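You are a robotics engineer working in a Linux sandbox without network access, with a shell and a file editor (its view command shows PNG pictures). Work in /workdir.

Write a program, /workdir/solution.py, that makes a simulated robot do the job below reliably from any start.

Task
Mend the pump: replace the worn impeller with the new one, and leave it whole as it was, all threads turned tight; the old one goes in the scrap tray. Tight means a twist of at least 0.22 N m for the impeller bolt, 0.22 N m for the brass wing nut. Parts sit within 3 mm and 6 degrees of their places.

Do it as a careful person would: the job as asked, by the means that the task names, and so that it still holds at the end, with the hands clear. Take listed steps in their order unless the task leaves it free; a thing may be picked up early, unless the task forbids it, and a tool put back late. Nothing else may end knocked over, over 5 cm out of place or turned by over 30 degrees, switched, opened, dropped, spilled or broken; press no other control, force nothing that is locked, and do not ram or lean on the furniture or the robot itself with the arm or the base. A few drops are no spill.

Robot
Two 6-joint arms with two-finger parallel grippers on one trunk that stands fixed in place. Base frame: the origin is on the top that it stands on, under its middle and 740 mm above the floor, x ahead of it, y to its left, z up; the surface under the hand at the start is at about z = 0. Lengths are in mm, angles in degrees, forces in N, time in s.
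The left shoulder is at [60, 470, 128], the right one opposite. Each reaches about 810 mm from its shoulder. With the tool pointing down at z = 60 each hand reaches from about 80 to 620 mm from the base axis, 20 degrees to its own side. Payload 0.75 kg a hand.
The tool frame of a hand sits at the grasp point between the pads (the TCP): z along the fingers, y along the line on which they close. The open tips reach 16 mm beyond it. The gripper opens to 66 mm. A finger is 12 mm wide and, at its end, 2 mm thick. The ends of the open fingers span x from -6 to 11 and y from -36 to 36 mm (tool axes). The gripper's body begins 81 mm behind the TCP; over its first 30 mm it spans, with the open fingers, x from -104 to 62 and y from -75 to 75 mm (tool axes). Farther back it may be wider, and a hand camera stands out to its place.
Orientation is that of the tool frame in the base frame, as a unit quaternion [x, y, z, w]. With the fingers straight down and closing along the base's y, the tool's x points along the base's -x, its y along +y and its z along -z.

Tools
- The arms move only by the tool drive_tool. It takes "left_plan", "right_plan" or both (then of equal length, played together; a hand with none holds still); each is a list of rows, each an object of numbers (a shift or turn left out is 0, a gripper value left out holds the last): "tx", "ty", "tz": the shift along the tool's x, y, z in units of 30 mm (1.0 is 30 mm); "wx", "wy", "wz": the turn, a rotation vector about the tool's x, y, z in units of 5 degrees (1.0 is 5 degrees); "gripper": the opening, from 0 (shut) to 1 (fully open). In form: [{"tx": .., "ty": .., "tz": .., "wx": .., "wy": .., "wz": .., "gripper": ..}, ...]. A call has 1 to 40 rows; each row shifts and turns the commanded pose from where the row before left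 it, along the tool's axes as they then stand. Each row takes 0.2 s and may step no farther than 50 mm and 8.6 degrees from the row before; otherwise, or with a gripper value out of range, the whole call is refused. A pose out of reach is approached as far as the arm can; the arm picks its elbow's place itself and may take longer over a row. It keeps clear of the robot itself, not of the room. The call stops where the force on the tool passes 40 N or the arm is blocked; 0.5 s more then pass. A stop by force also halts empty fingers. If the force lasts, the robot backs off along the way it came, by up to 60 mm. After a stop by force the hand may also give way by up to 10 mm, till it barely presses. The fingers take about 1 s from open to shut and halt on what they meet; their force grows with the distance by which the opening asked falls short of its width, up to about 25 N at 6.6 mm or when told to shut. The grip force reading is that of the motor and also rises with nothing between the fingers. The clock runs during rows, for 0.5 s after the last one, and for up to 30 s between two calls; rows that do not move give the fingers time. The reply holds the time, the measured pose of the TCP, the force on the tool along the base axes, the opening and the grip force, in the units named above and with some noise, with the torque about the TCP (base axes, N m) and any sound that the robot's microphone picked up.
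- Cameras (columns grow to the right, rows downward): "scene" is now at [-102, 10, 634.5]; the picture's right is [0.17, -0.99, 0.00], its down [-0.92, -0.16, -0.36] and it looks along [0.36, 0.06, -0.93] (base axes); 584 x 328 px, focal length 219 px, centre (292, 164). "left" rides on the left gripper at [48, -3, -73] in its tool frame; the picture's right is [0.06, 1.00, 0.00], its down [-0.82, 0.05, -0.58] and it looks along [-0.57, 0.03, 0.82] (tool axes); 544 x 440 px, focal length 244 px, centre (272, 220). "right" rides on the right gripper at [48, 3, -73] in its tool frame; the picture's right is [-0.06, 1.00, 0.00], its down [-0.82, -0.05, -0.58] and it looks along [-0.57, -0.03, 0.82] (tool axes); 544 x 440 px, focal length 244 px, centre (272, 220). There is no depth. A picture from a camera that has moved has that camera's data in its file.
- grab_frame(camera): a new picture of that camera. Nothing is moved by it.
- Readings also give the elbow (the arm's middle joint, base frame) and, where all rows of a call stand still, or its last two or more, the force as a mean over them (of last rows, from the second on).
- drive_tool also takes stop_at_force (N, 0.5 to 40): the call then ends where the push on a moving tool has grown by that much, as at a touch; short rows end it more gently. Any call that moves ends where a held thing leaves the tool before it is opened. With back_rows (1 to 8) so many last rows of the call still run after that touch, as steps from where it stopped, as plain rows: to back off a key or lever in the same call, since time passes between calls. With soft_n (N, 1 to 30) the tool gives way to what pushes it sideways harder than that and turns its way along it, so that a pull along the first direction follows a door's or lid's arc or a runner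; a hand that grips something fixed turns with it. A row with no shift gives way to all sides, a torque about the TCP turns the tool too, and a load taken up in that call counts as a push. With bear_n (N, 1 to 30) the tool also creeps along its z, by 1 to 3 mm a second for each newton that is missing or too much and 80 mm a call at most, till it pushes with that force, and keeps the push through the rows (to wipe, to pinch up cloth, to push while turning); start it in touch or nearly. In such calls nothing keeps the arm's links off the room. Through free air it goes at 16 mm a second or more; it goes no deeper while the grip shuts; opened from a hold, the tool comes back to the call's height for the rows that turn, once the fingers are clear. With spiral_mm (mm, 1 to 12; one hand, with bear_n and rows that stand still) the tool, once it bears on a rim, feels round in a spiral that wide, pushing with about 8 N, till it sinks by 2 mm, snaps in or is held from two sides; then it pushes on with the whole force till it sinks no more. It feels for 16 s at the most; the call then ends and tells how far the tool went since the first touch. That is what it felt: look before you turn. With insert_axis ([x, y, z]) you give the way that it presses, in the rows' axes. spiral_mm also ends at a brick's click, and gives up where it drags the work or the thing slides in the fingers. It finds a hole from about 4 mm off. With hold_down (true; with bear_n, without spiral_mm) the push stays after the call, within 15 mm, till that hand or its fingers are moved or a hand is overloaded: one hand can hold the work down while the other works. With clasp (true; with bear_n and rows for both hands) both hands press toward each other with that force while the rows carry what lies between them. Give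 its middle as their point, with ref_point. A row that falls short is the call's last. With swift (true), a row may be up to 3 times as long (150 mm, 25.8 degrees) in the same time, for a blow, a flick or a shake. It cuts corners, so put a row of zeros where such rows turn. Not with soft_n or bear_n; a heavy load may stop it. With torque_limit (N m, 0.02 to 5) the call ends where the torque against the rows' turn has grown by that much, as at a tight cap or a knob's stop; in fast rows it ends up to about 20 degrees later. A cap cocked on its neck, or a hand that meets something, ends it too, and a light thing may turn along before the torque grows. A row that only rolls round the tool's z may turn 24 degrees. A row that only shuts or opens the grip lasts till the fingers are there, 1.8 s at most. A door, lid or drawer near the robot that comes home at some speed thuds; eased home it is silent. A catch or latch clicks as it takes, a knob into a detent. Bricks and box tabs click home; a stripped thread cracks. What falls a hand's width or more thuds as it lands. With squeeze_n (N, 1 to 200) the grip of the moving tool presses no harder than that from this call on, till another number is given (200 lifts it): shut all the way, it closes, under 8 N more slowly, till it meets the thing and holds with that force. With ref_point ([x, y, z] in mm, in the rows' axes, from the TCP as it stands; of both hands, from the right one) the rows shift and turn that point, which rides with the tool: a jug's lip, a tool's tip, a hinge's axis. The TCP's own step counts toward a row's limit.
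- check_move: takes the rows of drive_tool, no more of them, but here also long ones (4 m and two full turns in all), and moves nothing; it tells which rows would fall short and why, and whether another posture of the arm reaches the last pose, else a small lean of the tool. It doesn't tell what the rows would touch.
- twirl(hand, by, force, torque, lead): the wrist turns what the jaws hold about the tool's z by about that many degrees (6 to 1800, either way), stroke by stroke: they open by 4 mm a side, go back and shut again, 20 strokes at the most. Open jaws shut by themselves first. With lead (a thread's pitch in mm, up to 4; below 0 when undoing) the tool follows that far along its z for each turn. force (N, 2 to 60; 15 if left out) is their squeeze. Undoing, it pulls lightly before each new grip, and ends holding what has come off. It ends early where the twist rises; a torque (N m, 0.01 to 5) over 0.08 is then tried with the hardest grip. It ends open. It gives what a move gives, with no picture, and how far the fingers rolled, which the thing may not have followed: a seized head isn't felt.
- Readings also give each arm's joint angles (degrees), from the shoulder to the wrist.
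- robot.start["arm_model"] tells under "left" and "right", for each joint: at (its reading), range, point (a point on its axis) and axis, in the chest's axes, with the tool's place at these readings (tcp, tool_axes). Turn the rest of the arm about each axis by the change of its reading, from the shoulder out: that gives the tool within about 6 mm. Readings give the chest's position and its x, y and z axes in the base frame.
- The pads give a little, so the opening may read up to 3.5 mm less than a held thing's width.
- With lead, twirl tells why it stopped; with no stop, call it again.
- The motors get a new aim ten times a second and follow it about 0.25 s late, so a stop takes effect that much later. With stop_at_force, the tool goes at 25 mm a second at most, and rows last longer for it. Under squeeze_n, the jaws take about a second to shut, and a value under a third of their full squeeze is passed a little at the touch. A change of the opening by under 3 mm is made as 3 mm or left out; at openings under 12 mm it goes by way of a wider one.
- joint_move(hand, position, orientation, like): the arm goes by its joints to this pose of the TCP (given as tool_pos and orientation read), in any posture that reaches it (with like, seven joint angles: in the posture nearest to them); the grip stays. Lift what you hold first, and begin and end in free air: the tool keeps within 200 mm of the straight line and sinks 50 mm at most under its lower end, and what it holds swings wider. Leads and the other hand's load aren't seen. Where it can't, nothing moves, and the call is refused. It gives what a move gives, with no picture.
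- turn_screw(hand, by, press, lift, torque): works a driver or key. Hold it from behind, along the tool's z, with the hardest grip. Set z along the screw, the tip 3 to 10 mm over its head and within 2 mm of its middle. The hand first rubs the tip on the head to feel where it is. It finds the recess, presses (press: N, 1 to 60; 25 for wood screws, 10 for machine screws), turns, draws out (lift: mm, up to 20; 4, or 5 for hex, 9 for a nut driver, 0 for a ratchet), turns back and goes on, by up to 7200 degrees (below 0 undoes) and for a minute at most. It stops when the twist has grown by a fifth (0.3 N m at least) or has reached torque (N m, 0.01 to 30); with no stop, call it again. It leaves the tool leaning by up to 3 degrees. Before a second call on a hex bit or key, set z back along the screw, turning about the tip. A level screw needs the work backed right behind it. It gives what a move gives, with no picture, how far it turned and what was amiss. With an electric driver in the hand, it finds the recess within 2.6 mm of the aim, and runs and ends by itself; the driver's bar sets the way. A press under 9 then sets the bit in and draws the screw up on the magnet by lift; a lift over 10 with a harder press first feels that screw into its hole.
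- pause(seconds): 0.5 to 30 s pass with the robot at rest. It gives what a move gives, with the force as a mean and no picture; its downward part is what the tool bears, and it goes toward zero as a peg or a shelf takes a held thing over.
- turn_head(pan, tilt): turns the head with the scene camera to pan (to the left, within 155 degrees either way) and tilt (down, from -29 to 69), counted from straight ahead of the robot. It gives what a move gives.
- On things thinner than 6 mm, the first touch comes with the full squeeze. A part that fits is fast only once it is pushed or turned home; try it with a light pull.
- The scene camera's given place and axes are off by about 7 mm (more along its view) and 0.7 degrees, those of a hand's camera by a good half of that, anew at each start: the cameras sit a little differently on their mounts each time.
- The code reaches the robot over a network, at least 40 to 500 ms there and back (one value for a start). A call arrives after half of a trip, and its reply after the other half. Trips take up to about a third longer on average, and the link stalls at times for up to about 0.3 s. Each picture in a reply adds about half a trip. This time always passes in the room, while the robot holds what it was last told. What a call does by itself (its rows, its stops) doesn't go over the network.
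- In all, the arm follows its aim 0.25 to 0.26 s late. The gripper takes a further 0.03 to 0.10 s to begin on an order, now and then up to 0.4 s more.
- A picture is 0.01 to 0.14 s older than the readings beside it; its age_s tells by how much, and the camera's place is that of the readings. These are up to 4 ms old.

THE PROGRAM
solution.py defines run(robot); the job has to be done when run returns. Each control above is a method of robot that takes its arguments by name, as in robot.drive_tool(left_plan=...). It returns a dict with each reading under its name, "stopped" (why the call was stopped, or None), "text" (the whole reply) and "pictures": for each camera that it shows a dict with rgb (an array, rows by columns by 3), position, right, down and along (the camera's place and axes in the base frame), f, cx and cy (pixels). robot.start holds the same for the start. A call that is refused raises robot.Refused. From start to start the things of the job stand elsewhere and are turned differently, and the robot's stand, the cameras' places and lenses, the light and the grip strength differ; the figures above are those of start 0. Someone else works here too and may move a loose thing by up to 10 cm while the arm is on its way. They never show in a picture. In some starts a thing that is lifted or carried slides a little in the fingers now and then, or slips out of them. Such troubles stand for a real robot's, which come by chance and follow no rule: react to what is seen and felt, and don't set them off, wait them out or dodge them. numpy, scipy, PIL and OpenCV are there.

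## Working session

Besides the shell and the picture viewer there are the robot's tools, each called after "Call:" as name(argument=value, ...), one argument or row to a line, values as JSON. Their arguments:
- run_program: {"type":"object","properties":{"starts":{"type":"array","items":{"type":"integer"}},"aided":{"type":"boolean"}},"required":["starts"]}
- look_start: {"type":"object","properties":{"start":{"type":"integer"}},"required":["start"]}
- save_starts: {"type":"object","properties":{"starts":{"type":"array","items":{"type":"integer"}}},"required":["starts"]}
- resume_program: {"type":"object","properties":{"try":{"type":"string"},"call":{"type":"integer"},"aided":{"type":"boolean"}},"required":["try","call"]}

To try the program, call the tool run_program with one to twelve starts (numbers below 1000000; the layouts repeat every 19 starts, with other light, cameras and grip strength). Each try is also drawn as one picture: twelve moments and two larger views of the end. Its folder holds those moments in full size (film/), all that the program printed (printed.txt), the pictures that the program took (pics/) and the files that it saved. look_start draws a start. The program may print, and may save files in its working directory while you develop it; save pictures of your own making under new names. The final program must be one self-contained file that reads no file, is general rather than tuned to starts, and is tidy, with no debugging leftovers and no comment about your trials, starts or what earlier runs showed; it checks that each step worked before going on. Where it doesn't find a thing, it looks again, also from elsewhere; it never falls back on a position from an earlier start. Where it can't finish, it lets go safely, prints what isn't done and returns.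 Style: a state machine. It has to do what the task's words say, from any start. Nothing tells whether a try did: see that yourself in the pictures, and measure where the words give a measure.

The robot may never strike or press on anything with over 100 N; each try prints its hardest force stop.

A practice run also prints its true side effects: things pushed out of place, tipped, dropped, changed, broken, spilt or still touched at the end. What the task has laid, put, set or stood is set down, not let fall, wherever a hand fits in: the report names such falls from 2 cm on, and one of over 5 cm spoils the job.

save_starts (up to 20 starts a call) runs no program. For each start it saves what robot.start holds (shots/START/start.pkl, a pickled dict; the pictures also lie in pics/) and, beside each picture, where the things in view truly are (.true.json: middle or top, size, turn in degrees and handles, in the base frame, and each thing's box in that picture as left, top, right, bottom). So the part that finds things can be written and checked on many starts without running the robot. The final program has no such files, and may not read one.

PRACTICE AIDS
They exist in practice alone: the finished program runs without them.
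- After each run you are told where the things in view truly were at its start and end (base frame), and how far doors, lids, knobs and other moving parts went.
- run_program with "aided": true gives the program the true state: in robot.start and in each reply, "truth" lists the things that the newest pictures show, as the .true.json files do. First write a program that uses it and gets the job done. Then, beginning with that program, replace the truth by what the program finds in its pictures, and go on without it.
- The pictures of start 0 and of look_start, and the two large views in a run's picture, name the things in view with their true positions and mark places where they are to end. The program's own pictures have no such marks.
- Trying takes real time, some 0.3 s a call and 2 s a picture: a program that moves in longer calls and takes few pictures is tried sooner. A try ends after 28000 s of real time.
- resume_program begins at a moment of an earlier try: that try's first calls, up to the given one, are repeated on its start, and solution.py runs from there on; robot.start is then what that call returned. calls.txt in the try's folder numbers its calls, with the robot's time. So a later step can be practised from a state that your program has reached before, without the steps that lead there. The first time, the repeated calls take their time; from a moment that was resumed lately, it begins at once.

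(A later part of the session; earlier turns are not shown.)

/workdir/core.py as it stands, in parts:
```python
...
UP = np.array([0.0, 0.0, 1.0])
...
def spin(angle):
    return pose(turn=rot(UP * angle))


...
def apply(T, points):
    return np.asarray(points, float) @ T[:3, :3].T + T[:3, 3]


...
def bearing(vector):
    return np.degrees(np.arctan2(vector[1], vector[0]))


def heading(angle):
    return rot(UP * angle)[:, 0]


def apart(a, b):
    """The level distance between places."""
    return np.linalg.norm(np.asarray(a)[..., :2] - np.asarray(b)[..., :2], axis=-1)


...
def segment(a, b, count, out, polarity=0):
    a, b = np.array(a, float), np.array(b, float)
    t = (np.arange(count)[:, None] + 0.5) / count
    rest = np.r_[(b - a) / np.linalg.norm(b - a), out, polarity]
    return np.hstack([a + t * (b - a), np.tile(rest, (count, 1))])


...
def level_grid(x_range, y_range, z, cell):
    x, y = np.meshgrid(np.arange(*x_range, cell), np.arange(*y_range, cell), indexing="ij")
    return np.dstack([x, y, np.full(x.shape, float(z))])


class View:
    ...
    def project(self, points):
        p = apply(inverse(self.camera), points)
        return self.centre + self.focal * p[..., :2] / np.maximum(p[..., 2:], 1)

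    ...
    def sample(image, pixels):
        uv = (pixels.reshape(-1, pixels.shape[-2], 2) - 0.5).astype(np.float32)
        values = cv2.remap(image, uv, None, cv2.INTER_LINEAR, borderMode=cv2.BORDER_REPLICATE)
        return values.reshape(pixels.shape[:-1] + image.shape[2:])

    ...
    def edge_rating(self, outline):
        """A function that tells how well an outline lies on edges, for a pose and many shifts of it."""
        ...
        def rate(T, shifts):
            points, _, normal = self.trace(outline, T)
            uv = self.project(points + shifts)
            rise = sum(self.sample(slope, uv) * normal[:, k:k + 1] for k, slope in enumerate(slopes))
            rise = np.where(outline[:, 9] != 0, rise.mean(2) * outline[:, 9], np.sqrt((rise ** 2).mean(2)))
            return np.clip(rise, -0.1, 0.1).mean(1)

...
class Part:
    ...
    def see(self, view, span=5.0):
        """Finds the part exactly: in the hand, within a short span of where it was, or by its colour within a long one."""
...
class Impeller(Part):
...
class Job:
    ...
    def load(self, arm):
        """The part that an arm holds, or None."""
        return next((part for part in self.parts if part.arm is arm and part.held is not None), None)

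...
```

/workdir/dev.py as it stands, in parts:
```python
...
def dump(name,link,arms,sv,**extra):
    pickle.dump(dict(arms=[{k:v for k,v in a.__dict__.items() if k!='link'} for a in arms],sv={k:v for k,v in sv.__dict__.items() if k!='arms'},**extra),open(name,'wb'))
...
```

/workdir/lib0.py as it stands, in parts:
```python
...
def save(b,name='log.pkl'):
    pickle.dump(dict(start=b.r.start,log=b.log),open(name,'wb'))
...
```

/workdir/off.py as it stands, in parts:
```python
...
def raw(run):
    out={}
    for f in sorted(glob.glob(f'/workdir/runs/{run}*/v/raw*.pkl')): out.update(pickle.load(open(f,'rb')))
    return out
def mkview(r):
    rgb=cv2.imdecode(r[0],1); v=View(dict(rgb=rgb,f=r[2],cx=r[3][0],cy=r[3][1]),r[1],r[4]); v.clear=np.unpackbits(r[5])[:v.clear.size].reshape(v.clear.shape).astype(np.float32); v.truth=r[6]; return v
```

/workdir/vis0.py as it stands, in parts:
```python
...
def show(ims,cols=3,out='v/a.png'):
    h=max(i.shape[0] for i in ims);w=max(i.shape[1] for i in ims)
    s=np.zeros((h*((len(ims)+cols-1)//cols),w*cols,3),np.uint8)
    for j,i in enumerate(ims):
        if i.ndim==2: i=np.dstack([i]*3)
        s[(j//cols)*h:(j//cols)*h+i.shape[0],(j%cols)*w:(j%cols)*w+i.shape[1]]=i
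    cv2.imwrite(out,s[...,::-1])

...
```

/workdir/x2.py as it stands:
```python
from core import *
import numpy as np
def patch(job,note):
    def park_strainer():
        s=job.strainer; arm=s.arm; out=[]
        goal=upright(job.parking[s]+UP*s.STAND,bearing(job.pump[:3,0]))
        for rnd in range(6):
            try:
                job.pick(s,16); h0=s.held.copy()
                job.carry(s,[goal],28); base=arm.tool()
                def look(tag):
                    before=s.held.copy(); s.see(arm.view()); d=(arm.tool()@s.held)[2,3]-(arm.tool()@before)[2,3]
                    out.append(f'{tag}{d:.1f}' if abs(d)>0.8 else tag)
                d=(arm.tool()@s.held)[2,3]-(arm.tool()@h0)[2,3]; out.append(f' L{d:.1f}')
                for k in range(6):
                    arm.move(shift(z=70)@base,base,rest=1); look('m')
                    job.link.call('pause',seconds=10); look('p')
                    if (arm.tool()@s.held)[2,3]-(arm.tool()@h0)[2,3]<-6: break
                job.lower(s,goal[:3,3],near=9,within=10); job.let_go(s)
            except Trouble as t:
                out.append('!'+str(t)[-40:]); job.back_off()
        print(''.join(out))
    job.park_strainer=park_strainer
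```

```bash
cd /workdir && sed -n 331,726p src/e_job.py; cat harness.py
```

```text
            left = self.stroke_left(part)
            if left < 4:
                break
            if wary > 0 or twists[-1] > 0.13:
                arm.roll(-3)
                wary -= 1
                note('  tight', arm.twist(), arm.opening(), left, self.truth(part))  # DEV
            else:
                wary = 5 * arm.roll(-left, 20 if part.undone > 3 else 8, torque_limit=0.12)
            twists.append(-arm.twist())
            if min(twists[-2:]) > part.TWIST:
                return True
        return False

    def screw_down(self, part):
        """Spins a part that is on its thread down until it is tight, and lets go. Gives whether it got tight."""
        if not part.is_gripped():
            self.grip_on_thread(part)
        tight = self.stroke(part)
        if not tight:
            part.arm.relax()
        while not tight and part.undone > -5:
            self.regrip(part, -1)
            tight = self.stroke(part)
            note('  screw', part.undone, part.arm.twist(), part.arm.opening(), part.arm.tool()[:3, 3] - part.pose[:3, 3], self.truth(part))  # DEV
        self.let_go(part)
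        return tight

    def truth(self, part): return ''  # DEV

    # ---- the key

    def key_at(self, tip, yaw):
        return upright(tip, yaw) @ inverse(self.key.held)

    def key_tip(self):
        return apply(self.right.tool(), self.key.held[:3, 3])

    def key_yaws(self):
        """The yaws through which the right hand can swing the key over the bolt."""
        arm, top, yaws = self.right, self.thread(self.bolt)[:3, 3], []
        for yaw in arm.azimuth(top) + np.arange(-44, 53, 4):
            T = self.key_at(top + UP * 20, yaw)
            q = arm.posture(T)
            if q is not None and q[2] > 29 and arm.clearance(T, POLE[None]).min() > 5:
                yaws.append(yaw)
        require(len(yaws) > 10, "the key cannot be swung far enough")
        return yaws[-19:]

    def sight_key(self):
        """Looks at the bolt and the key's tip from three sides. Gives the bolt's top as the right arm has it.

        A small mismatch is put down to the arms, the rest to the key having slid in the fingers."""
        left, right, key, top, views = self.left, self.right, self.key, self.thread(self.bolt)[:3, 3], []
        looks = [hand(top - 80 * heading(yaw) + UP * 78, yaw, 45) for yaw in left.azimuth(top) + np.arange(-35, 36, 5)]
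        looks = [T for T in looks if left.posture(T) is not None and left.clearance(T, self.obstacles()).min() > 5]
        require(len(looks) > 5, "there is no room to look at the key")
        left.grip(66)
        for look in (looks[0], looks[len(looks) // 2], looks[-1]):
            left.travel(look, Part.CRUISE * (apart(left.tool()[:3, 3], top) > 90))
            view, self.bolt.pose = left.view(), pose(top)
            view.hide(BOLT, self.bolt.see(view, 6))
            view.camera = inverse(right.tool()) @ pose(top - self.bolt.pose[:3, 3]) @ view.camera
            view.matched = (BOLT, pose(top))  # DEV
            views.append(view)
        for view in views:
            view.camera = right.tool() @ view.camera
        felt = right.tool() @ key.held
        ratings = [view.edge_rating(view.facing(KEY_SHAFT, felt)) for view in views]
        seen = search(ratings, [shift(z=z) @ felt for z in np.arange(-15, 8.1, 0.7)], 14, 0.7)
        seen, share = key.fit_shaft(views, seen, 3)
        note('  sight', seen[:3, 3] - top, 'd', gap(felt, seen), float(share), [round(bearing(-T[:3, 0])) for T in (looks[0], looks[-1])])  # DEV
        require(share > 1, "the key's tip is not to be seen")
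        mismatch = felt[:3, 3] - seen[:3, 3]
        mismatch /= max(np.linalg.norm(mismatch) / 3, 1)
        key.held = inverse(right.tool()) @ pose(mismatch) @ seen
        return top + mismatch

    def set_key(self, yaw):
        """Stands the key's tip in the mouth of the bolt's socket. Gives the bolt's top as the right arm has it."""
        arm, key, top = self.right, self.key, self.thread(self.bolt)[:3, 3]
        self.carry(key, [at_height(self.key_home, BLOCK_TOP)], 60)
        self.travel(arm, self.key_at(top + UP * 44, arm.azimuth(top)))
        arm.move(self.key_at(top + UP * 40, yaw))
        for height in (27, 14):
            arm.glide(key.held[:3, 3], top + UP * height, near=0)
            top = self.sight_key()
            if apart(self.key_tip(), top) > 4 or self.key_tip()[2] < top[2] + height - 8:
                arm.move(self.key_at(top + UP * 27, yaw))
        for attempt in range(4):
            arm.glide(key.held[:3, 3], top + UP * 2.5, near=12)
            if apart(self.key_tip(), top) < 0.7 + 0.15 * attempt:
                break
            arm.glide(key.held[:3, 3], top + UP * 15, near=-9)
        short = arm.glide(key.held[:3, 3], top, beyond=7, near=9)
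        self.rest(self.left)
        require(-5 < short < 1.5, "the key has missed the socket")
        return top

    def swing_key(self, way, wanted):
        """Sets the key on the bolt and swings it, anticlockwise if way is 1, under a light push: it drops in where it fits.

        Ends early at the wanted twist. Gives how far the key turned in the socket, and the most twist."""
        arm, key = self.right, self.key
        yaws = self.key_yaws()[::way]
        top = self.set_key(yaws[0])
        depths, twists, turned = [top[2] - self.key_tip()[2]], [0.0], 0.0
        for yaw in yaws[1:]:
            arm.move(self.key_at(top - UP * 7.5, yaw), rest=2, pressing=True)
            depths.append(top[2] - self.key_tip()[2])
            twists.append(way * arm.twist())
            note('  swing', round(yaw), self.key_tip() - top, twists[-1], arm.read('contact_force'), self.truth(self.bolt))  # DEV
            require(key.is_gripped() and depths[-1] < 7, "the key has slipped")
            turned += 4 * (turned > 0 or depths[-1] > min(depths[0] + 1.5, 2.3))
            if min(twists[-2:]) > wanted or way > 0 and turned > 45:
                break
        arm.move(self.key_at(top - UP * depths[-1], yaw - 5 * way), pressing=True)
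        require(self.lift(key, 20), "the key sticks in the socket")
        arm.move(self.key_at(top + UP * 30, arm.azimuth(top)))
        return turned, min(twists[-2:])

    def sight_hole(self):
        """Carries the key to its block and looks past its tip. Gives the mouth of its hole."""
        arm, key, mouth = self.right, self.key, self.key_home @ shift(z=BLOCK_TOP - KEY_TIP)
        self.carry(key, [mouth], 60)
        arm.move(mouth @ shift(-20, 24, 32) @ inverse(key.held), rest=2)
        view = arm.view()
        mouth = search([view.edge_rating(KEY_HOLE)], [mouth], 12, 0.5)
        mouth, share = fit([(view, KEY_HOLE)], mouth, [5, 5, 0.1, 0.1, 0.1, 0.1], bloom=1)
        note('  hole', gap(self.key_home, mouth), float(share))  # DEV
        require(share > 0.6, "the key's hole is not to be seen")
        return mouth

    # ---- states

    def look_over_bench(self):
        for arm in self.arms:
            arm.grip(66)
            self.rest(arm)
        view = self.spot_from_above(self.strainer, self.key, self.new, self.tray)
        studs = view.locate("brass", self.strainer.pose[:3, 3] + UP * 14, 2, 72)[0]
        self.pump, self.key_home = upright(self.strainer.pose[:3, 3], bearing(studs[:3, 0]) % 180), self.key.pose
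        note('pump yaw', bearing(self.pump[:3, 0]))  # DEV
        self.choose_parking(view, self.strainer, *self.nuts)
        return self.calibrate_cameras

    def calibrate_cameras(self):
        for arm, place in ((self.left, self.parking[self.strainer]), (self.right, self.parking[self.nuts[1]])):
            for yaw in arm.azimuth(place) + np.array([0, -30, 30, -60]):
                self.travel(arm, hand(place + UP * 150 - 40 * heading(yaw), yaw))
                if arm.find_mount():
                    break
            else:
                raise Trouble(f"the {arm.side} camera does not show its fingers")
            self.rest(arm)
        return self.survey_pump

    def survey_pump(self):
        survey = Survey(self.arms)
        for arm in self.arms[::-1]:
            for back, rise, yaw, lean in ((90, 90, 90, 15), (50, 60, 30, 10)):
                self.travel(arm, hand(self.pump[:3, 3] + [0, arm.sign * back, rise], -arm.sign * yaw, lean))
                self.strainer.pose = self.pump
                seen = self.find(self.strainer, 30 if back > 50 else 10, arm)
                self.pump = survey.add(arm, seen @ spin(180 * (seen[1, 0] < 0)))
            self.rest(arm)
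        self.strainer.pose = self.pump
        self.spot_from_above(self.strainer)
        self.scene_error = self.scene_error + self.strainer.pose[:3, 3] - self.pump[:3, 3]
        view = self.spot_from_above(self.key, self.new, self.tray)
        self.key.pose = self.key_home = upright(self.key.pose[:3, 3], wrap(bearing(self.key.pose[:3, 0]), 180))
        self.choose_parking(view, self.strainer, *self.nuts)
        return self.undo_nut

    def undo_nut(self):
        if self.is_on_thread(self.nut):
            self.grip_on_thread(self.nut)
            self.unscrew(self.nut)
        return self.park_nut

    def park_nut(self):
        self.park(self.nut, self.any_way_round(self.parking[self.nut]))
        if self.nut is self.nuts[0]:
            self.nut = self.nuts[1]
            return self.undo_nut
        self.strainer.pose = self.pump
        return self.lift_strainer

    def lift_strainer(self):
        self.pick(self.strainer, 25, [-90])
        return self.park_strainer

    def park_strainer(self):
        strainer = self.strainer
        self.park(strainer, [upright(self.parking[strainer] + UP * strainer.STAND, bearing(self.pump[:3, 0]))])
        return self.take_key

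    def take_key(self):
        key, arm = self.key, self.right
        if key.held is None:
            self.reach_for(key)
            self.key_home = key.pose = key.pose @ spin(180 * (key.pose[:3, 0] @ arm.tool()[:3, 0] > 0))
            self.take_hold(key)
            require(self.lift(key, 45), "the key sticks in its block")
        return self.tighten_bolt if self.closing else self.loosen_bolt

    def loosen_bolt(self):
        if self.key.held is None:
            return self.take_key
        return self.return_key if self.swing_key(1, 0.9)[0] > 35 else self.loosen_bolt

    def tighten_bolt(self):
        if self.key.held is None:
            return self.take_key
        return self.return_key if self.swing_key(-1, self.KEY_TWIST)[1] > self.KEY_TWIST else self.tighten_bolt

    def return_key(self):
        key, arm = self.key, self.right
        if key.held is not None:
            mouth = self.sight_hole() @ shift((0, 0, 2.5, -2.5)[key.misses % 4])
            arm.move(mouth @ shift(z=26) @ inverse(key.held))
            short = arm.glide(key.held[:3, 3], mouth[:3, 3], beyond=14, force=5)
            if short > -11:
                key.held, key.misses = key.held @ shift(z=-short), key.misses + 1
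                raise Trouble("the key has come down beside its hole")
            self.lower(key, np.r_[self.key_tip()[:2], self.key_home[2, 3]], near=3, force=4, within=14)
            self.let_go(key)
        key.pose = self.key_home
        self.find(key)
        self.rest(arm)
        return self.seat_strainer if self.closing else self.undo_bolt

    def undo_bolt(self):
        bolt, arm = self.bolt, self.left
        if self.is_on_thread(bolt):
            self.grip_on_thread(bolt)
            twists = []
            for _ in range(4):
                arm.roll(12)
                twists.append(arm.twist())
            note('  try', np.array(twists))  # DEV
            if np.mean(twists[1:]) > 0.145:
                self.let_go(bolt)
                self.rest(arm)
                return self.take_key
            self.unscrew(bolt)
        self.rest(arm)
        self.worn.pose = self.on_pump(0, IMPELLER_SEAT)
        return self.find_tray

    def find_tray(self):
        tray, arm = self.tray, self.right
        self.spot_from_above(tray)
        looks = [hand(tray.pose[:3, 3] + UP * 170 - 50 * heading(yaw), yaw) for yaw in range(0, 360, 15)]
        self.travel(arm, self.best_pose(arm, looks, 45))
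        self.find(tray, 20)
        return self.lift_worn_impeller

    def impeller_yaws(self):
        """The yaws at which the right hand reaches the shaft."""
        return self.right.azimuth(self.pump[:3, 3]) + np.array([0, -8, -16])

    def lift_worn_impeller(self):
        self.pick(self.worn, 30, self.impeller_yaws())
        self.hand_at_shaft = self.right.tool() if self.hand_at_shaft is None else self.hand_at_shaft
        return self.scrap_worn_impeller

    def scrap_worn_impeller(self):
        worn, tray, arm = self.worn, self.tray, self.right
        self.pick(worn, 30)
        view = self.carry(worn, self.any_way_round(tray.pose[:3, 3]), 60)
        view.hide(IMPELLER_BULK, worn.pose)
        overlap = view.match(TRAY, "red", [tray.pose], [0.001] * 6)[1]
        note('  tray', float(overlap))  # DEV
        if overlap < 0.72:
            self.rest(arm)
            self.spot_from_above(tray)
            view = self.carry(worn, self.any_way_round(tray.pose[:3, 3]), 60)
            view.hide(IMPELLER_BULK, worn.pose)
            tray.see(view, 6)
        self.lower(worn, tray.pose[:3, 3], near=4, within=10)
        self.let_go(worn)
        view = arm.view()
        view.hide(IMPELLER_BULK, worn.see(view, 12))
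        offset = inverse(tray.see(view, 6)) @ worn.pose
        require(np.abs(offset[:2, 3]).max() < 28 and offset[2, 3] < 10, "the worn impeller is not in the tray")
        self.rest(arm)
        return self.seat_new_impeller

    def seat_new_impeller(self):
        new, arm, seat = self.new, self.right, self.seats[self.worn][:3, 3]
        if new.held is None:
            self.spot_from_above(new)
            self.pick(new, 15)
        yaw = bearing(self.hand_at_shaft[:3, 0]) - bearing(arm.tool()[:3, 0]) + bearing((arm.tool() @ new.held)[:3, 0])
        self.carry(new, [upright(seat, yaw)], 45)
        self.lower(new, seat, near=22, force=5)
        self.let_go(new)
        return self.check_new_impeller

    def check_new_impeller(self):
        seat = self.seats[self.worn]
        self.travel(self.right, pose(seat[:3, 3] + UP * 72, self.hand_at_shaft[:3, :3]))
        seated = np.linalg.norm(gap(seat, self.find(self.new))[:3]) < 4
        self.rest(self.right)
        self.closing = seated
        return self.start_bolt if seated else self.seat_new_impeller

    def start_bolt(self):
        self.set_on_thread(self.bolt)
        self.bolt.held = None
        return self.screw_bolt

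    def screw_bolt(self):
        if not self.is_on_thread(self.bolt):
            return self.start_bolt
        self.screw_down(self.bolt)
        self.rest(self.left)
        return self.take_key

    def seat_strainer(self):
        strainer, seat = self.strainer, self.seats[self.strainer]
        self.pick(strainer, 10)
        self.carry(strainer, [seat], 35)
        self.lower(strainer, seat[:3, 3], near=18, force=5)
        self.let_go(strainer)
        require(np.linalg.norm(gap(seat, self.find(strainer))[:3]) < 4, "the strainer does not sit")
        self.nut = self.nuts[0]
        return self.start_nut

    def start_nut(self):
        """Sets a nut on its stud, gives it half a turn and pulls lightly: the thread has to hold it."""
        nut, arm = self.nut, self.nut.arm
        self.set_on_thread(nut)
        self.stroke(nut)
        nut.pose = upright(nut.pose[:3, 3], bearing(-arm.tool()[:3, 0]) + nut.LAG)
        nut.held = pose(nut.held[:3, 3], (inverse(arm.tool()) @ nut.pose)[:3, :3])
        if self.lift(nut, 12, force=4):
            nut.misses += 1
            raise Trouble(f"the {nut.name} has missed its thread")
        nut.held = None
        return self.tighten_nut

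    def tighten_nut(self):
        if not self.is_on_thread(self.nut):
            return self.start_nut
        require(self.screw_down(self.nut), f"the {self.nut.name} does not get tight")
        require(self.nut.undone < 5, f"the {self.nut.name} binds before it is home")
        self.rest(self.nut.arm)
        if self.nut is self.nuts[0]:
            self.nut = self.nuts[1]
            return self.start_nut
        return None

    # ---- running

    def back_off(self):
        """After a trouble: brings the hands clear, with what they still hold, and looks for what is lost."""
        for arm in self.arms:
            part, low = self.load(arm), arm.tool()[2, 3] < 290
            if part is not None and not part.is_gripped():
                part.pose, part.held, part.lost = levelled(arm.tool() @ part.held), None, True
                with suppress(Trouble):
                    arm.grip(20)
            elif part is not None and low and not self.lift(part, 30, force=6):
                part.pose, part.held = levelled(arm.tool() @ part.held), None
            if self.load(arm) is None and low:
                arm.relax()
                arm.grip(min(arm.opening() + 18, 66))
                arm.move(shift(z=40) @ arm.tool(), pace=15)
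            self.rest(arm)
        for part in self.parts:
            if part.lost:
                self.hunt(part)

    def run(self, state=None):
        state, visits, troubled = state or self.look_over_bench, Counter(), False
        while state is not None:
            self.checkpoint(state)  # DEV
            visits[state.__name__, self.nut, self.closing] += 1
            if visits[state.__name__, self.nut, self.closing] > self.VISITS:
                return
            try:
                if troubled:
                    self.back_off()
                state, troubled = state(), False
            except Trouble as trouble:
                print(f"{state.__name__}: {trouble}"[:110])
                note('TROUBLE', trouble)  # DEV
                troubled = True

    def checkpoint(self, state): pass  # DEV


def run(robot):
    Job(robot).run()
"""dev harness: logs, checkpoints, annotated views"""
import sys, os, pickle, traceback, numpy as np, cv2
import core
np.set_printoptions(precision=2, suppress=True, linewidth=220)
def start(robot, resume=None, until=None, patch=None, truth=False, state=None):
    LOG=open('log.txt','w'); views=[]; J=[None]
    def note(*a): print(*[round(float(x),2) if isinstance(x,(float,np.floating)) else x for x in a],file=LOG,flush=True)
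    core.note=note
    call0=core.Link.call
    def call(self,name,**k):
        r=call0(self,name,**k); self.calls=getattr(self,'calls',0)+1
        for l in r['text'].split('\n'):
            if 'sound' in l or 'heard' in l or 'microphone' in l: note('   SOUND',l[:150])
        return r
    core.Link.call=call
    init0=core.View.__init__
    def init(self,*a,**k):
        init0(self,*a,**k)
        if J[0] is not None: self.n=J[0].link.calls; self.truth=J[0].link.reading.get('truth'); views.append(self)
    core.View.__init__=init
    def flush():
        os.makedirs('v',exist_ok=True)
        for v in views:
            if not hasattr(v,'fits') and not hasattr(v,'matched'): continue
            im=cv2.resize(v.rgb,None,fx=2,fy=2,interpolation=cv2.INTER_CUBIC).copy()
            last={}
            for o,T,ok in getattr(v,'fits',[]): last[len(o)]=(o,T,ok)
            for o,T,ok in last.values():
                for u,k in zip(v.trace(o,T)[1],ok):
                    if abs(u).max()<5000: cv2.circle(im,(int(u[0]*2),int(u[1]*2)),1,(0,255,0) if k else (255,0,0),-1)
            if hasattr(v,'matched'):
                for P in v.matched[0]: cv2.polylines(im,[cv2.convexHull((v.project(core.apply(v.matched[1],P))*2).clip(-5000,5000).astype(np.int32))],True,(0,255,255),1)
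            cv2.imwrite(f'v/{v.n:04d}.jpg',im[...,::-1],[1,88])
        pickle.dump({v.n:(cv2.imencode('.png',v.rgb)[1],v.camera,v.focal,v.centre,v.wood,np.packbits(v.clear>.5),v.truth) for v in views},open(f'v/raw{J[0].link.calls:04d}.pkl','wb'))
        views.clear()
    class Stop(Exception): pass
    def checkpoint(self,st):
        flush(); l=self.link; r,l.robot=l.robot,None; rd=l.reading; l.reading={k:v for k,v in rd.items() if k!='pictures'}
        pickle.dump((self,st.__name__),open(f'cp{l.calls:04d}_{st.__name__}.pkl','wb')); l.robot,l.reading=r,rd
        note('==',st.__name__,'call',l.calls,'t',rd['t'])
        if st.__name__==until and l.calls>first: raise Stop()
    core.Job.checkpoint=checkpoint
    def tr(self,part):
        if not truth: return ''
        r=self.link.call('grab_frame',camera=part.arm.side if part is not self.bolt or self.key.held is None else 'right')
        nm=part.name.split()[-1]; ts=[t for t in r.get('truth',[]) if t['name'].endswith(nm) and 'centre' in t]
        ts.sort(key=lambda t:core.apart(t['centre'],part.pose[:3,3]))
        return [(t['centre'],t['yaw'],t['tilt']) for t in ts[:1]]
    core.Job.truth=tr
    if resume:
        job,name=pickle.load(open('/workdir/runs/'+resume,'rb')); job.link.robot=robot; job.link.reading.update(robot.start)
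    else:
        job=core.Job(robot); name='look_over_bench'; job.link.calls=0
    J[0]=job; first=job.link.calls
    try:
        if patch: patch(job,note)
        if state!='none': job.run(getattr(job,state or name))
    except Stop: pass
    except Exception: traceback.print_exc(limit=-4,file=sys.stdout)
    flush(); note('end call',job.link.calls,'t',job.link.reading['t'])
```

```bash
cd /workdir && ls runs | tail -30 && cat ed.py off.py
```

```text
054_start19
054_start20
054_start21
054_start22
054_start23
054_start27
054_start28
054_start30
054_start31
054_start32
054_start34
054_start35
055_start19
055_start21
055_start22
055_start24
055_start25
055_start27
055_start28
055_start30
055_start31
055_start32
055_start34
055_start35
056_start25
057_start2
057_start20
057_start24
057_start25
057_start34
def sub(f,a,b):
    s=open(f).read(); assert s.count(a)==1,(f,a,s.count(a)); open(f,'w').write(s.replace(a,b))
def between(f,a,b,new):
    s=open(f).read(); i=s.index(a); j=s.index(b,i); open(f,'w').write(s[:i]+new+s[j:])
A,B,C,D,E=['src/'+n for n in ('a_geometry.py','b_view.py','c_arm.py','d_parts.py','e_job.py')]
import pickle,numpy as np
from core import *
np.set_printoptions(precision=1,suppress=True,linewidth=200)
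class Fake:
    def __init__(s,n): s.start=pickle.load(open(f'/workdir/shots/{n}/start.pkl','rb'))
def arms(n=14):
    l=Link(Fake(n)); return Arm(l,'left'),Arm(l,'right')
import glob,cv2
def raw(run):
    out={}
    for f in sorted(glob.glob(f'/workdir/runs/{run}*/v/raw*.pkl')): out.update(pickle.load(open(f,'rb')))
    return out
def mkview(r):
    rgb=cv2.imdecode(r[0],1); v=View(dict(rgb=rgb,f=r[2],cx=r[3][0],cy=r[3][1]),r[1],r[4]); v.clear=np.unpackbits(r[5])[:v.clear.size].reshape(v.clear.shape).astype(np.float32); v.truth=r[6]; return v
```

```bash
cd /workdir && for s in 19 32 22 25; do echo "--- $s"; grep -E "TROUBLE|STOP|^end" runs/055_start$s/log.txt | cut -c1-150 | head -20; done; cat t72.py; cat sl.py
```

```text
--- 19
   STOP stopped in row 5 (left hand): the torque grew by the amount asked; the commanded pose is now the measured one
TROUBLE a place is out of the right arm's reach
TROUBLE a place is out of the right arm's reach
TROUBLE the key sticks in the socket
TROUBLE a place is out of the right arm's reach
end call 1033 t 1357.0
--- 32
   STOP stopped in row 23 (left hand): the torque grew by the amount asked; the commanded pose is now the measured one
   STOP stopped in row 2 (left hand): the torque grew by the amount asked; the commanded pose is now the measured one
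TROUBLE a place is out of the right arm's reach
TROUBLE a place is out of the right arm's reach
TROUBLE a place is out of the right arm's reach
TROUBLE a place is out of the right arm's reach
TROUBLE a place is out of the right arm's reach
end call 891 t 1141.8
--- 22
TROUBLE the key has come down beside its hole
TROUBLE the scrap tray is not where it was expected
TROUBLE the scrap tray is not where it was expected
TROUBLE the scrap tray is not where it was expected
TROUBLE the scrap tray is not where it was expected
TROUBLE the scrap tray is not where it was expected
end call 795 t 1255.2
--- 25
   STOP stopped in row 18 (right hand): the held thing left the tool; the commanded pose is now the measured one
TROUBLE stopped in row 18 (right hand): the held thing left the tool; the commanded pose is now the measured one
   STOP stopped in row 23 (left hand): the torque grew by the amount asked; the commanded pose is now the measured one
   STOP stopped in row 2 (left hand): the torque grew by the amount asked; the commanded pose is now the measured one
   STOP stopped in row 3 (left hand): the torque grew by the amount asked; the commanded pose is now the measured one
   STOP stopped in row 5 (right hand): the torque grew by the amount asked; the commanded pose is now the measured one
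end call 1399 t 2102.2
from off import *
from vis0 import show
ims=[]
R=raw('055_start22'); ks=[k for k in sorted(R) if 686<k<700]; print(ks)
for k in ks[:1]+ks[2:3]:
    v=mkview(R[k]); ims+=[v.rgb[::-1,::-1], np.dstack([v.colour('red')*v.clear*255]*3).astype(np.uint8)[::-1,::-1]]
for run in ('055_start21','055_start30'):
    R=raw(run)
    for f in sorted(glob.glob(f'runs/{run}/cp*')):
        if 'seat_new' in f or 'lift_worn' in f:
            n=int(f.split('/cp')[1][:4]); k=[k for k in sorted(R) if k>n][2 if 'seat' in f else 1]
            v=mkview(R[k]); ims.append(cv2.resize(v.rgb[::-1,::-1][190:410,136:408],(544,440),interpolation=cv2.INTER_CUBIC))
show([cv2.resize(i,(408,330)) for i in ims],4)
import sys,re,glob
for f in sorted(glob.glob(f'runs/{sys.argv[1]}*/log.txt')):
    L=[re.sub(' +',' ',l.strip()).replace('[',' ').replace(']',' ') for l in open(f)]; st='';o=[]
    for i,l in enumerate(L):
        if l.startswith('=='): st=l.split()[1]; first=True
        if l.startswith('see'):
            m=re.match(r'see ([a-z ]+?) +([-\d.]+) +([-\d.]+) +([-\d.]+) .* d +([-\d.]+) +([-\d.]+) +([-\d.]+)',l); nm=m.group(1); z=float(m.group(4))
            if (st=='park_nut' and z>15) or (st=='park_strainer' and z>50) or (st=='scrap_worn_impeller' and z>40) or (st=='seat_new_impeller' and z>120) or (st=='start_bolt' and 'bolt' in nm) or (st=='seat_strainer' and z>160) or (st=='start_nut' and z>160): o.append(f"{nm.split()[-1][:4]}({float(m.group(5)):.0f},{float(m.group(6)):.0f},{float(m.group(7)):.1f})")
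    print(f.split('/')[1][4:],' '.join(o))
```

```bash
cd /workdir && export OMP_NUM_THREADS=1 && rm -f x2.py && cat > t73.py <<'E'
from off import *
from vis0 import show
ims=[]
for run in ('055_start21','055_start30','055_start24','055_start27'):
    R=raw(run)
    for f in sorted(glob.glob(f'runs/{run}/cp*')):
        if 'seat_new' in f or 'lift_worn' in f:
            n=int(f.split('/cp')[1][:4]); k=[k for k in sorted(R) if k>n][1 if 'seat' in f else 0]
            v=mkview(R[k]); nm='new' if 'seat' in f else 'worn'
            t=[t for t in v.truth if nm in t['name'] and 'centre' in t]
            print(run,k,t[0] if t else [x['name'] for x in v.truth])
            job,_=pickle.load(open(sorted(glob.glob(f'runs/{run}/cp*'))[-1],'rb'))
            c=job.seats[job.new if nm=='new' else job.worn][:3,3]
            g=level_grid((c[0]-50,c[0]+50),(c[1]-50,c[1]+50),c[2]+10,0.3)
            ims.append(v.sample(v.rgb,v.project(g))[::-1,::-1][:330,:330].copy())
show(ims,4)
E
python3 t73.py
```

```text
055_start21 597 {'name': 'worn impeller', 'centre': [190.0, 50.0, 108.0], 'size': [80.0, 80.0, 20.0], 'yaw': -90.0, 'tilt': 0, 'foot_top_z': [98.0, 118.0]}
055_start21 666 {'name': 'new impeller', 'centre': [185.0, -94.0, 10.0], 'size': [80.0, 80.0, 20.0], 'yaw': 157.0, 'tilt': 0, 'foot_top_z': [0.0, 20.0]}
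055_start30 595 {'name': 'worn impeller', 'centre': [190.0, 50.0, 108.0], 'size': [80.0, 80.0, 20.0], 'yaw': -90.0, 'tilt': 0, 'foot_top_z': [98.0, 118.0]}
055_start30 666 {'name': 'new impeller', 'centre': [96.0, -108.0, 10.0], 'size': [80.0, 80.0, 20.0], 'yaw': 118.0, 'tilt': 0, 'foot_top_z': [0.0, 20.0]}
055_start24 616 {'name': 'worn impeller', 'centre': [190.0, 50.0, 108.0], 'size': [80.0, 80.0, 20.0], 'yaw': -90.0, 'tilt': 0, 'foot_top_z': [98.0, 118.0]}
055_start24 693 {'name': 'new impeller', 'centre': [134.0, -127.0, 10.0], 'size': [80.0, 80.0, 20.0], 'yaw': -117.0, 'tilt': 0, 'foot_top_z': [0.0, 20.0]}
055_start27 638 {'name': 'worn impeller', 'centre': [140.0, 100.0, 108.0], 'size': [80.0, 80.0, 20.0], 'yaw': -90.0, 'tilt': 0, 'foot_top_z': [98.0, 118.0]}
055_start27 709 {'name': 'new impeller', 'centre': [145.0, -41.0, 10.0], 'size': [80.0, 80.0, 20.0], 'yaw': -141.0, 'tilt': 0, 'foot_top_z': [0.0, 20.0]}
```

View /workdir/v/a.png

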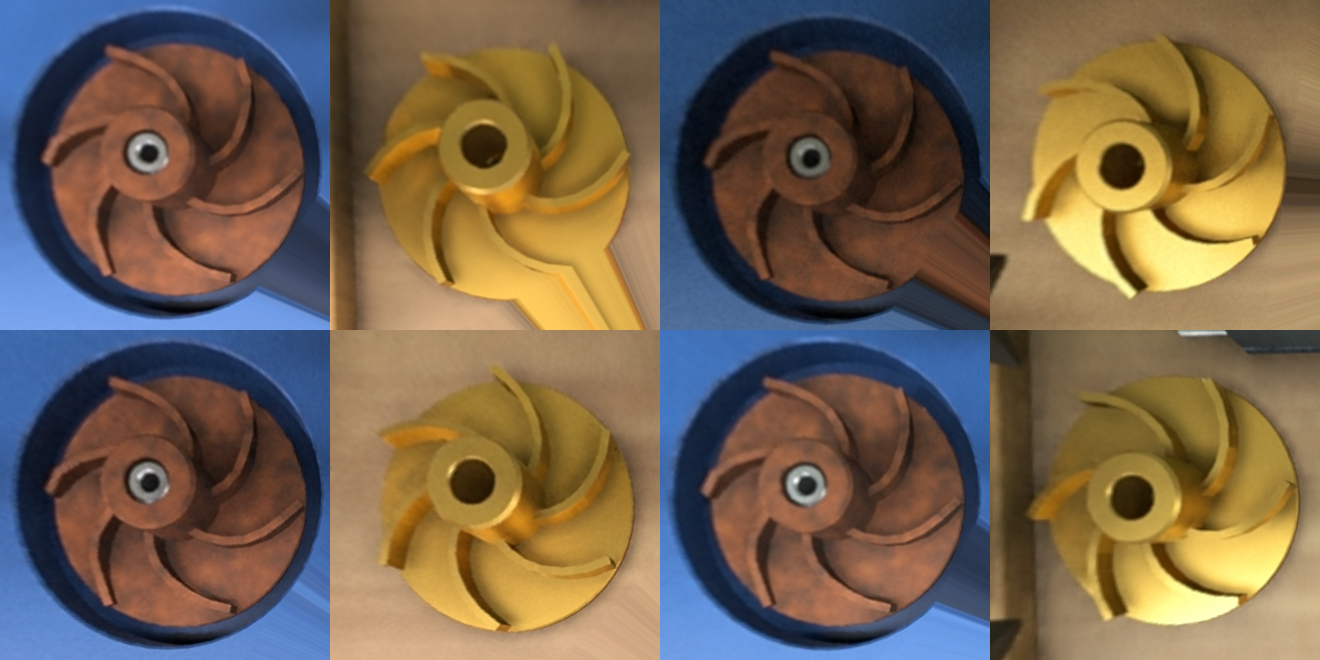

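```bash
cd /workdir && export OMP_NUM_THREADS=1 && python3 sl.py 054; python3 sl.py 055; cat > t74.py <<'E'
from off import *
from vis0 import show
acc={'new':[], 'worn':[]}; data=[]
for d in sorted(glob.glob('runs/05[45]_start*')):
    run=d[5:]; R=raw(run)
    if not R: continue
    for f in sorted(glob.glob(f'runs/{run}/cp*')):
        if 'seat_new' in f or 'lift_worn' in f:
            n=int(f.split('/cp')[1][:4]); nm='new' if 'seat' in f else 'worn'
            job,_=pickle.load(open(sorted(glob.glob(f'runs/{run}/cp*'))[-1],'rb'))
            P=job.new if nm=='new' else job.worn
            if P not in job.seats: continue
            for k in [k for k in sorted(R) if k>n][(1 if 'seat' in f else 0):][:2]:
                v=mkview(R[k])
                t=[t for t in v.truth or [] if nm in t['name'] and 'centre' in t]
                if not t or v.rgb.shape[0]!=440 or apart(t[0]['centre'],job.seats[P][:3,3])>5: continue
                p=Impeller('x',None,job.seats[P])
                try: T=p.see(v,6)
                except Trouble: continue
                T=T@spin(t[0]['yaw']-bearing(T[:3,0])); data.append((run,k,nm,T,R[k]))
pickle.dump(data,open('imp.pkl','wb')); print(len(data))
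ims=[]
for nm in acc:
  for z in (9,10,11,12):
    S=0
    for run,k,n2,T,r in data:
        if n2!=nm: continue
        v=mkview(r); L=v.log.mean(2)
        for a in range(0,360,60):
            g=apply(T@spin(a),level_grid((-45,45),(-45,45),z,0.3)); uv=v.project(g)
            I=v.sample(L,uv); gm=np.hypot(*np.gradient(I)); S=S+np.minimum(gm,.04)*v.sample(v.clear,uv)
    ims.append(np.dstack([(S/S.max()*255).astype(np.uint8)[::-1,::-1]]*3)); np.save(f'S_{nm}_{z}.npy',S)
show(ims,4)
E
python3 t74.py
```

```text
start19 nut(-0,0,-0.2) nut(0,-0,0.6) stra(-0,0,0.0) impe(-0,-0,-0.1) impe(-0,-0,0.1) impe(-0,0,0.2)
start20 nut(-0,0,0.2) nut(-0,-0,-0.4) stra(-0,-0,-0.1) impe(-0,0,-0.1) impe(0,-0,0.2) impe(0,0,0.2) bolt(0,-0,-3.6) stra(0,0,0.1) nut(-0,0,0.2) nut(-0,0,-0.1)
start21 nut(-0,0,0.3) nut(-0,-0,-0.0) stra(-0,-0,0.0) impe(-0,0,-0.1) impe(-0,0,0.2) impe(0,-0,-0.1) impe(-0,0,0.2)
start22 nut(-0,0,-0.0) nut(-0,-0,0.1) stra(-0,-0,0.1)
start23 nut(-0,0,0.1) nut(0,-0,1.1) stra(-0,0,-0.0) impe(0,0,-0.2) impe(0,0,0.0) bolt(-0,-0,-1.2) stra(0,-1,-0.0) nut(-0,0,0.2) nut(0,0,-0.3)
start27 nut(-0,0,-1.4) nut(-0,-0,0.3) stra(-0,-0,0.1)
start28 nut(-0,-0,0.0) nut(0,-0,1.0) stra(-0,1,0.3) impe(0,0,-0.1) impe(0,0,0.0) impe(-0,0,-0.0) impe(0,0,-0.0) impe(-0,-0,0.1)
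start30 nut(-0,0,0.2) nut(-0,-0,-0.2) stra(-0,0,0.2)
start31 nut(-0,0,1.3) nut(-0,0,-0.5) stra(-0,-0,-0.0)
start32 nut(-0,-0,-0.2) nut(-0,-0,-0.3) stra(-0,0,0.1)
start34 nut(-0,0,-4.0) nut(-0,-0,0.5) stra(-0,-0,0.1) impe(1,0,-3.2) impe(1,-0,0.6) impe(1,1,-1.9) impe(0,0,-3.2) impe(-0,0,-0.0)
start35 nut(-0,0,0.1) nut(-0,-0,0.2) stra(-0,0,0.3)
start19 nut(-0,0,0.2) nut(0,-0,1.4) stra(-0,-0,-0.0) impe(-0,0,-0.3) impe(0,-0,0.5) bolt(-0,0,-1.0)
start21 nut(-0,0,0.4) nut(-0,-0,0.5) stra(-0,-0,0.0) impe(0,1,-0.2) impe(-0,-0,0.4) bolt(0,0,-0.9) stra(0,-0,-0.0) nut(-0,0,-0.3) nut(-0,0,-0.4)
start22 nut(-0,0,0.1) nut(-0,-0,0.7) stra(-0,0,-3.3) impe(1,-1,0.7) impe(-0,0,-0.2) impe(-1,0,-0.8) impe(-0,0,-0.1) impe(0,-0,0.0) impe(1,-0,0.5) impe(-1,0,-0.5) impe(-1,0,-3.5) impe(-0,-0,-0.1) impe(1,-0,0.5)
start24 nut(-0,0,-0.3) nut(-0,-0,0.8) stra(-0,0,0.3) impe(0,-0,-0.0) impe(-0,0,0.3) bolt(-0,-0,-1.4) stra(0,-0,0.0) nut(-0,0,0.1) nut(0,0,-0.5)
start25 nut(-0,0,0.3) nut(-0,-0,-0.0) stra(-0,0,-7.6) impe(-0,0,-0.0) impe(0,0,-0.0) bolt(0,0,-3.3) stra(-0,-0,-0.0) nut(0,-0,-0.7) nut(-0,0,-0.8)
start27 nut(-0,0,-0.2) nut(-0,-0,0.1) stra(-0,-0,0.0) impe(0,-1,0.2) impe(-0,0,0.2) bolt(0,0,-1.2) stra(-0,-1,0.1) nut(-0,0,-0.5) nut(0,0,-0.7)
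start28 nut(-0,0,0.0) nut(0,-0,1.2) stra(0,0,0.4) impe(-0,-0,0.1) impe(0,0,0.3) bolt(0,-0,-1.3) stra(0,0,0.1) nut(-0,-0,0.3) nut(-0,0,-0.7)
start30 nut(-0,0,0.1) nut(-0,-0,-0.2) stra(-0,0,-1.9) impe(0,-0,-0.1) impe(0,0,0.2) bolt(-0,0,-1.0) stra(-0,0,0.2) nut(0,0,-1.2) nut(0,0,-0.2)
start31 nut(-0,0,0.3) nut(-0,-0,-0.4) stra(-0,-0,0.0) impe(-0,0,-0.6) impe(-0,-0,0.5) bolt(-0,-0,-0.8) stra(-0,-0,0.0) nut(-0,0,-0.1) nut(-0,0,-0.2)
start32 nut(-0,-0,-4.7) nut(-0,-0,0.1) stra(-0,0,0.0) impe(0,-0,0.0) impe(0,-0,0.4) bolt(0,-0,-2.2)
start34 nut(-0,0,-1.7) nut(-0,-0,0.5) stra(-0,0,0.2) impe(0,0,-0.1) impe(0,0,0.3) bolt(0,-0,-0.9) stra(-0,0,-0.0) nut(-0,0,-0.2) nut(-0,0,-0.3)
start35 nut(-0,0,-0.1) nut(-0,-0,0.8) stra(-0,0,0.2) impe(0,0,-0.1) impe(0,0,0.3) bolt(-0,0,-1.2) stra(0,0,0.1) nut(-0,0,-0.5) nut(0,0,-0.3)
36
```

View /workdir/v/a.png

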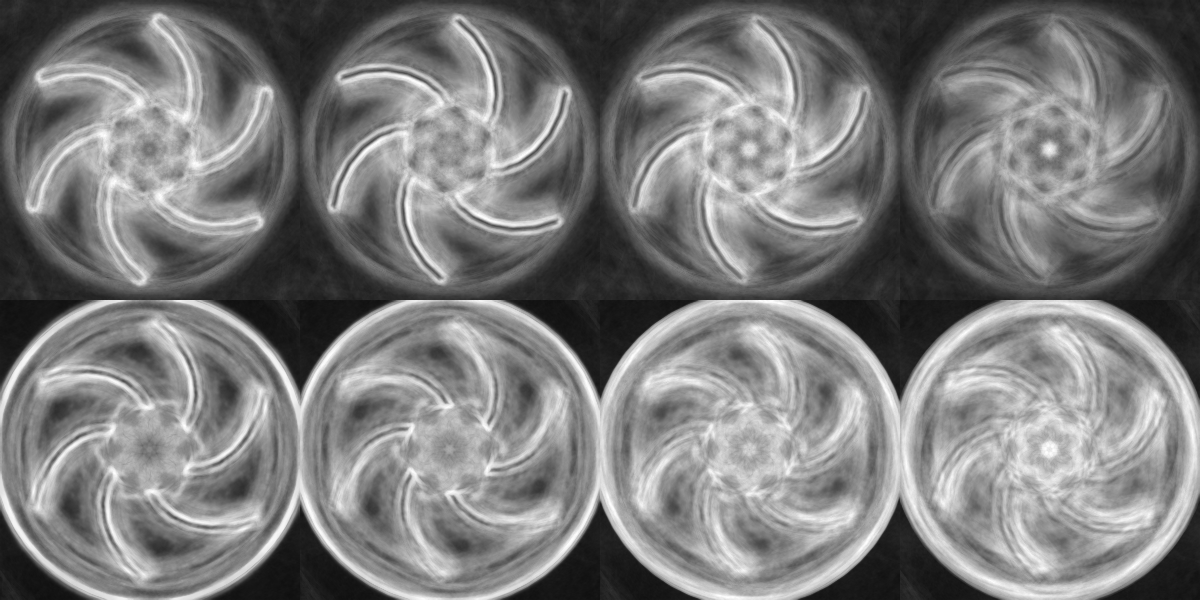

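```bash
cd /workdir && export OMP_NUM_THREADS=1 && cat > t75.py <<'E'
from off import *
from scipy.ndimage import map_coordinates
S=np.load('S_new_10.npy')
def vanes(a0,a1,a2,half,z):
    parts=[]
    r=np.linspace(17,38,12)
    for k in range(6):
        ang=a0+a1*(r-27)+a2*(r-27)**2+60*k
        P=np.array([ri*heading(ai)+UP*z for ri,ai in zip(r,ang)])
        for p,q in zip(P,P[1:]):
            n=np.cross(UP,q-p); n/=np.linalg.norm(n)
            parts+=[segment(p+s*half*n,q+s*half*n,1,s*n) for s in (1,-1)]
    return np.vstack(parts)
def sc(x):
    o=vanes(*x,10); return -map_coordinates(S,((o[:,:2]+45)/.3).T,order=1).mean()
from scipy.optimize import minimize
best=min((minimize(sc,[a,1.7,0,1.2],method='Nelder-Mead') for a in range(20,45,5)),key=lambda r:r.fun); print(best.x.round(3).tolist())
x=best.x
data=pickle.load(open('imp.pkl','rb'))
for z in (9,9.5,10):
  O=vanes(x[0],x[1],0,x[3],z); errs=[];marg=[]
  for run,k,nm,T,r in data:
    v=mkview(r); rate=v.edge_rating(O)
    s=np.array([rate(T@spin(a),np.zeros((1,1,3)))[0] for a in range(-30,30,2)])
    errs.append(int(np.argmax(s)*2-30)); marg.append(s.max()/np.median(s))
  print(z,errs,round(min(marg),2))
E
python3 t75.py
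```

```text
[35.318, 2.074, -0.002, -0.001]
9 [0, 2, 0, 2, 0, 0, -6, -6, 0, 0, 0, 0, 2, 2, 2, 2, 2, 2, -4, 2, 0, 0, 0, 0, 0, 0, 0, -4, 0, 0, -6, -6, 0, 0, 0, 0] 1.72
9.5 [0, 2, 2, 2, 0, 0, 0, 0, 0, 0, 0, 0, 2, 2, 0, 2, 2, 2, 2, 2, 0, 0, 0, 0, 0, 2, 0, 0, 0, 0, -2, -8, 0, 0, 0, -2] 1.66
10 [2, 0, 2, 2, 0, 0, 0, -2, 0, 0, 0, -2, 2, 2, 0, 2, 2, 2, 0, 2, 0, 0, 0, 0, 0, 2, 0, 0, 0, 0, -2, -8, 0, 0, 0, -2] 1.43
```

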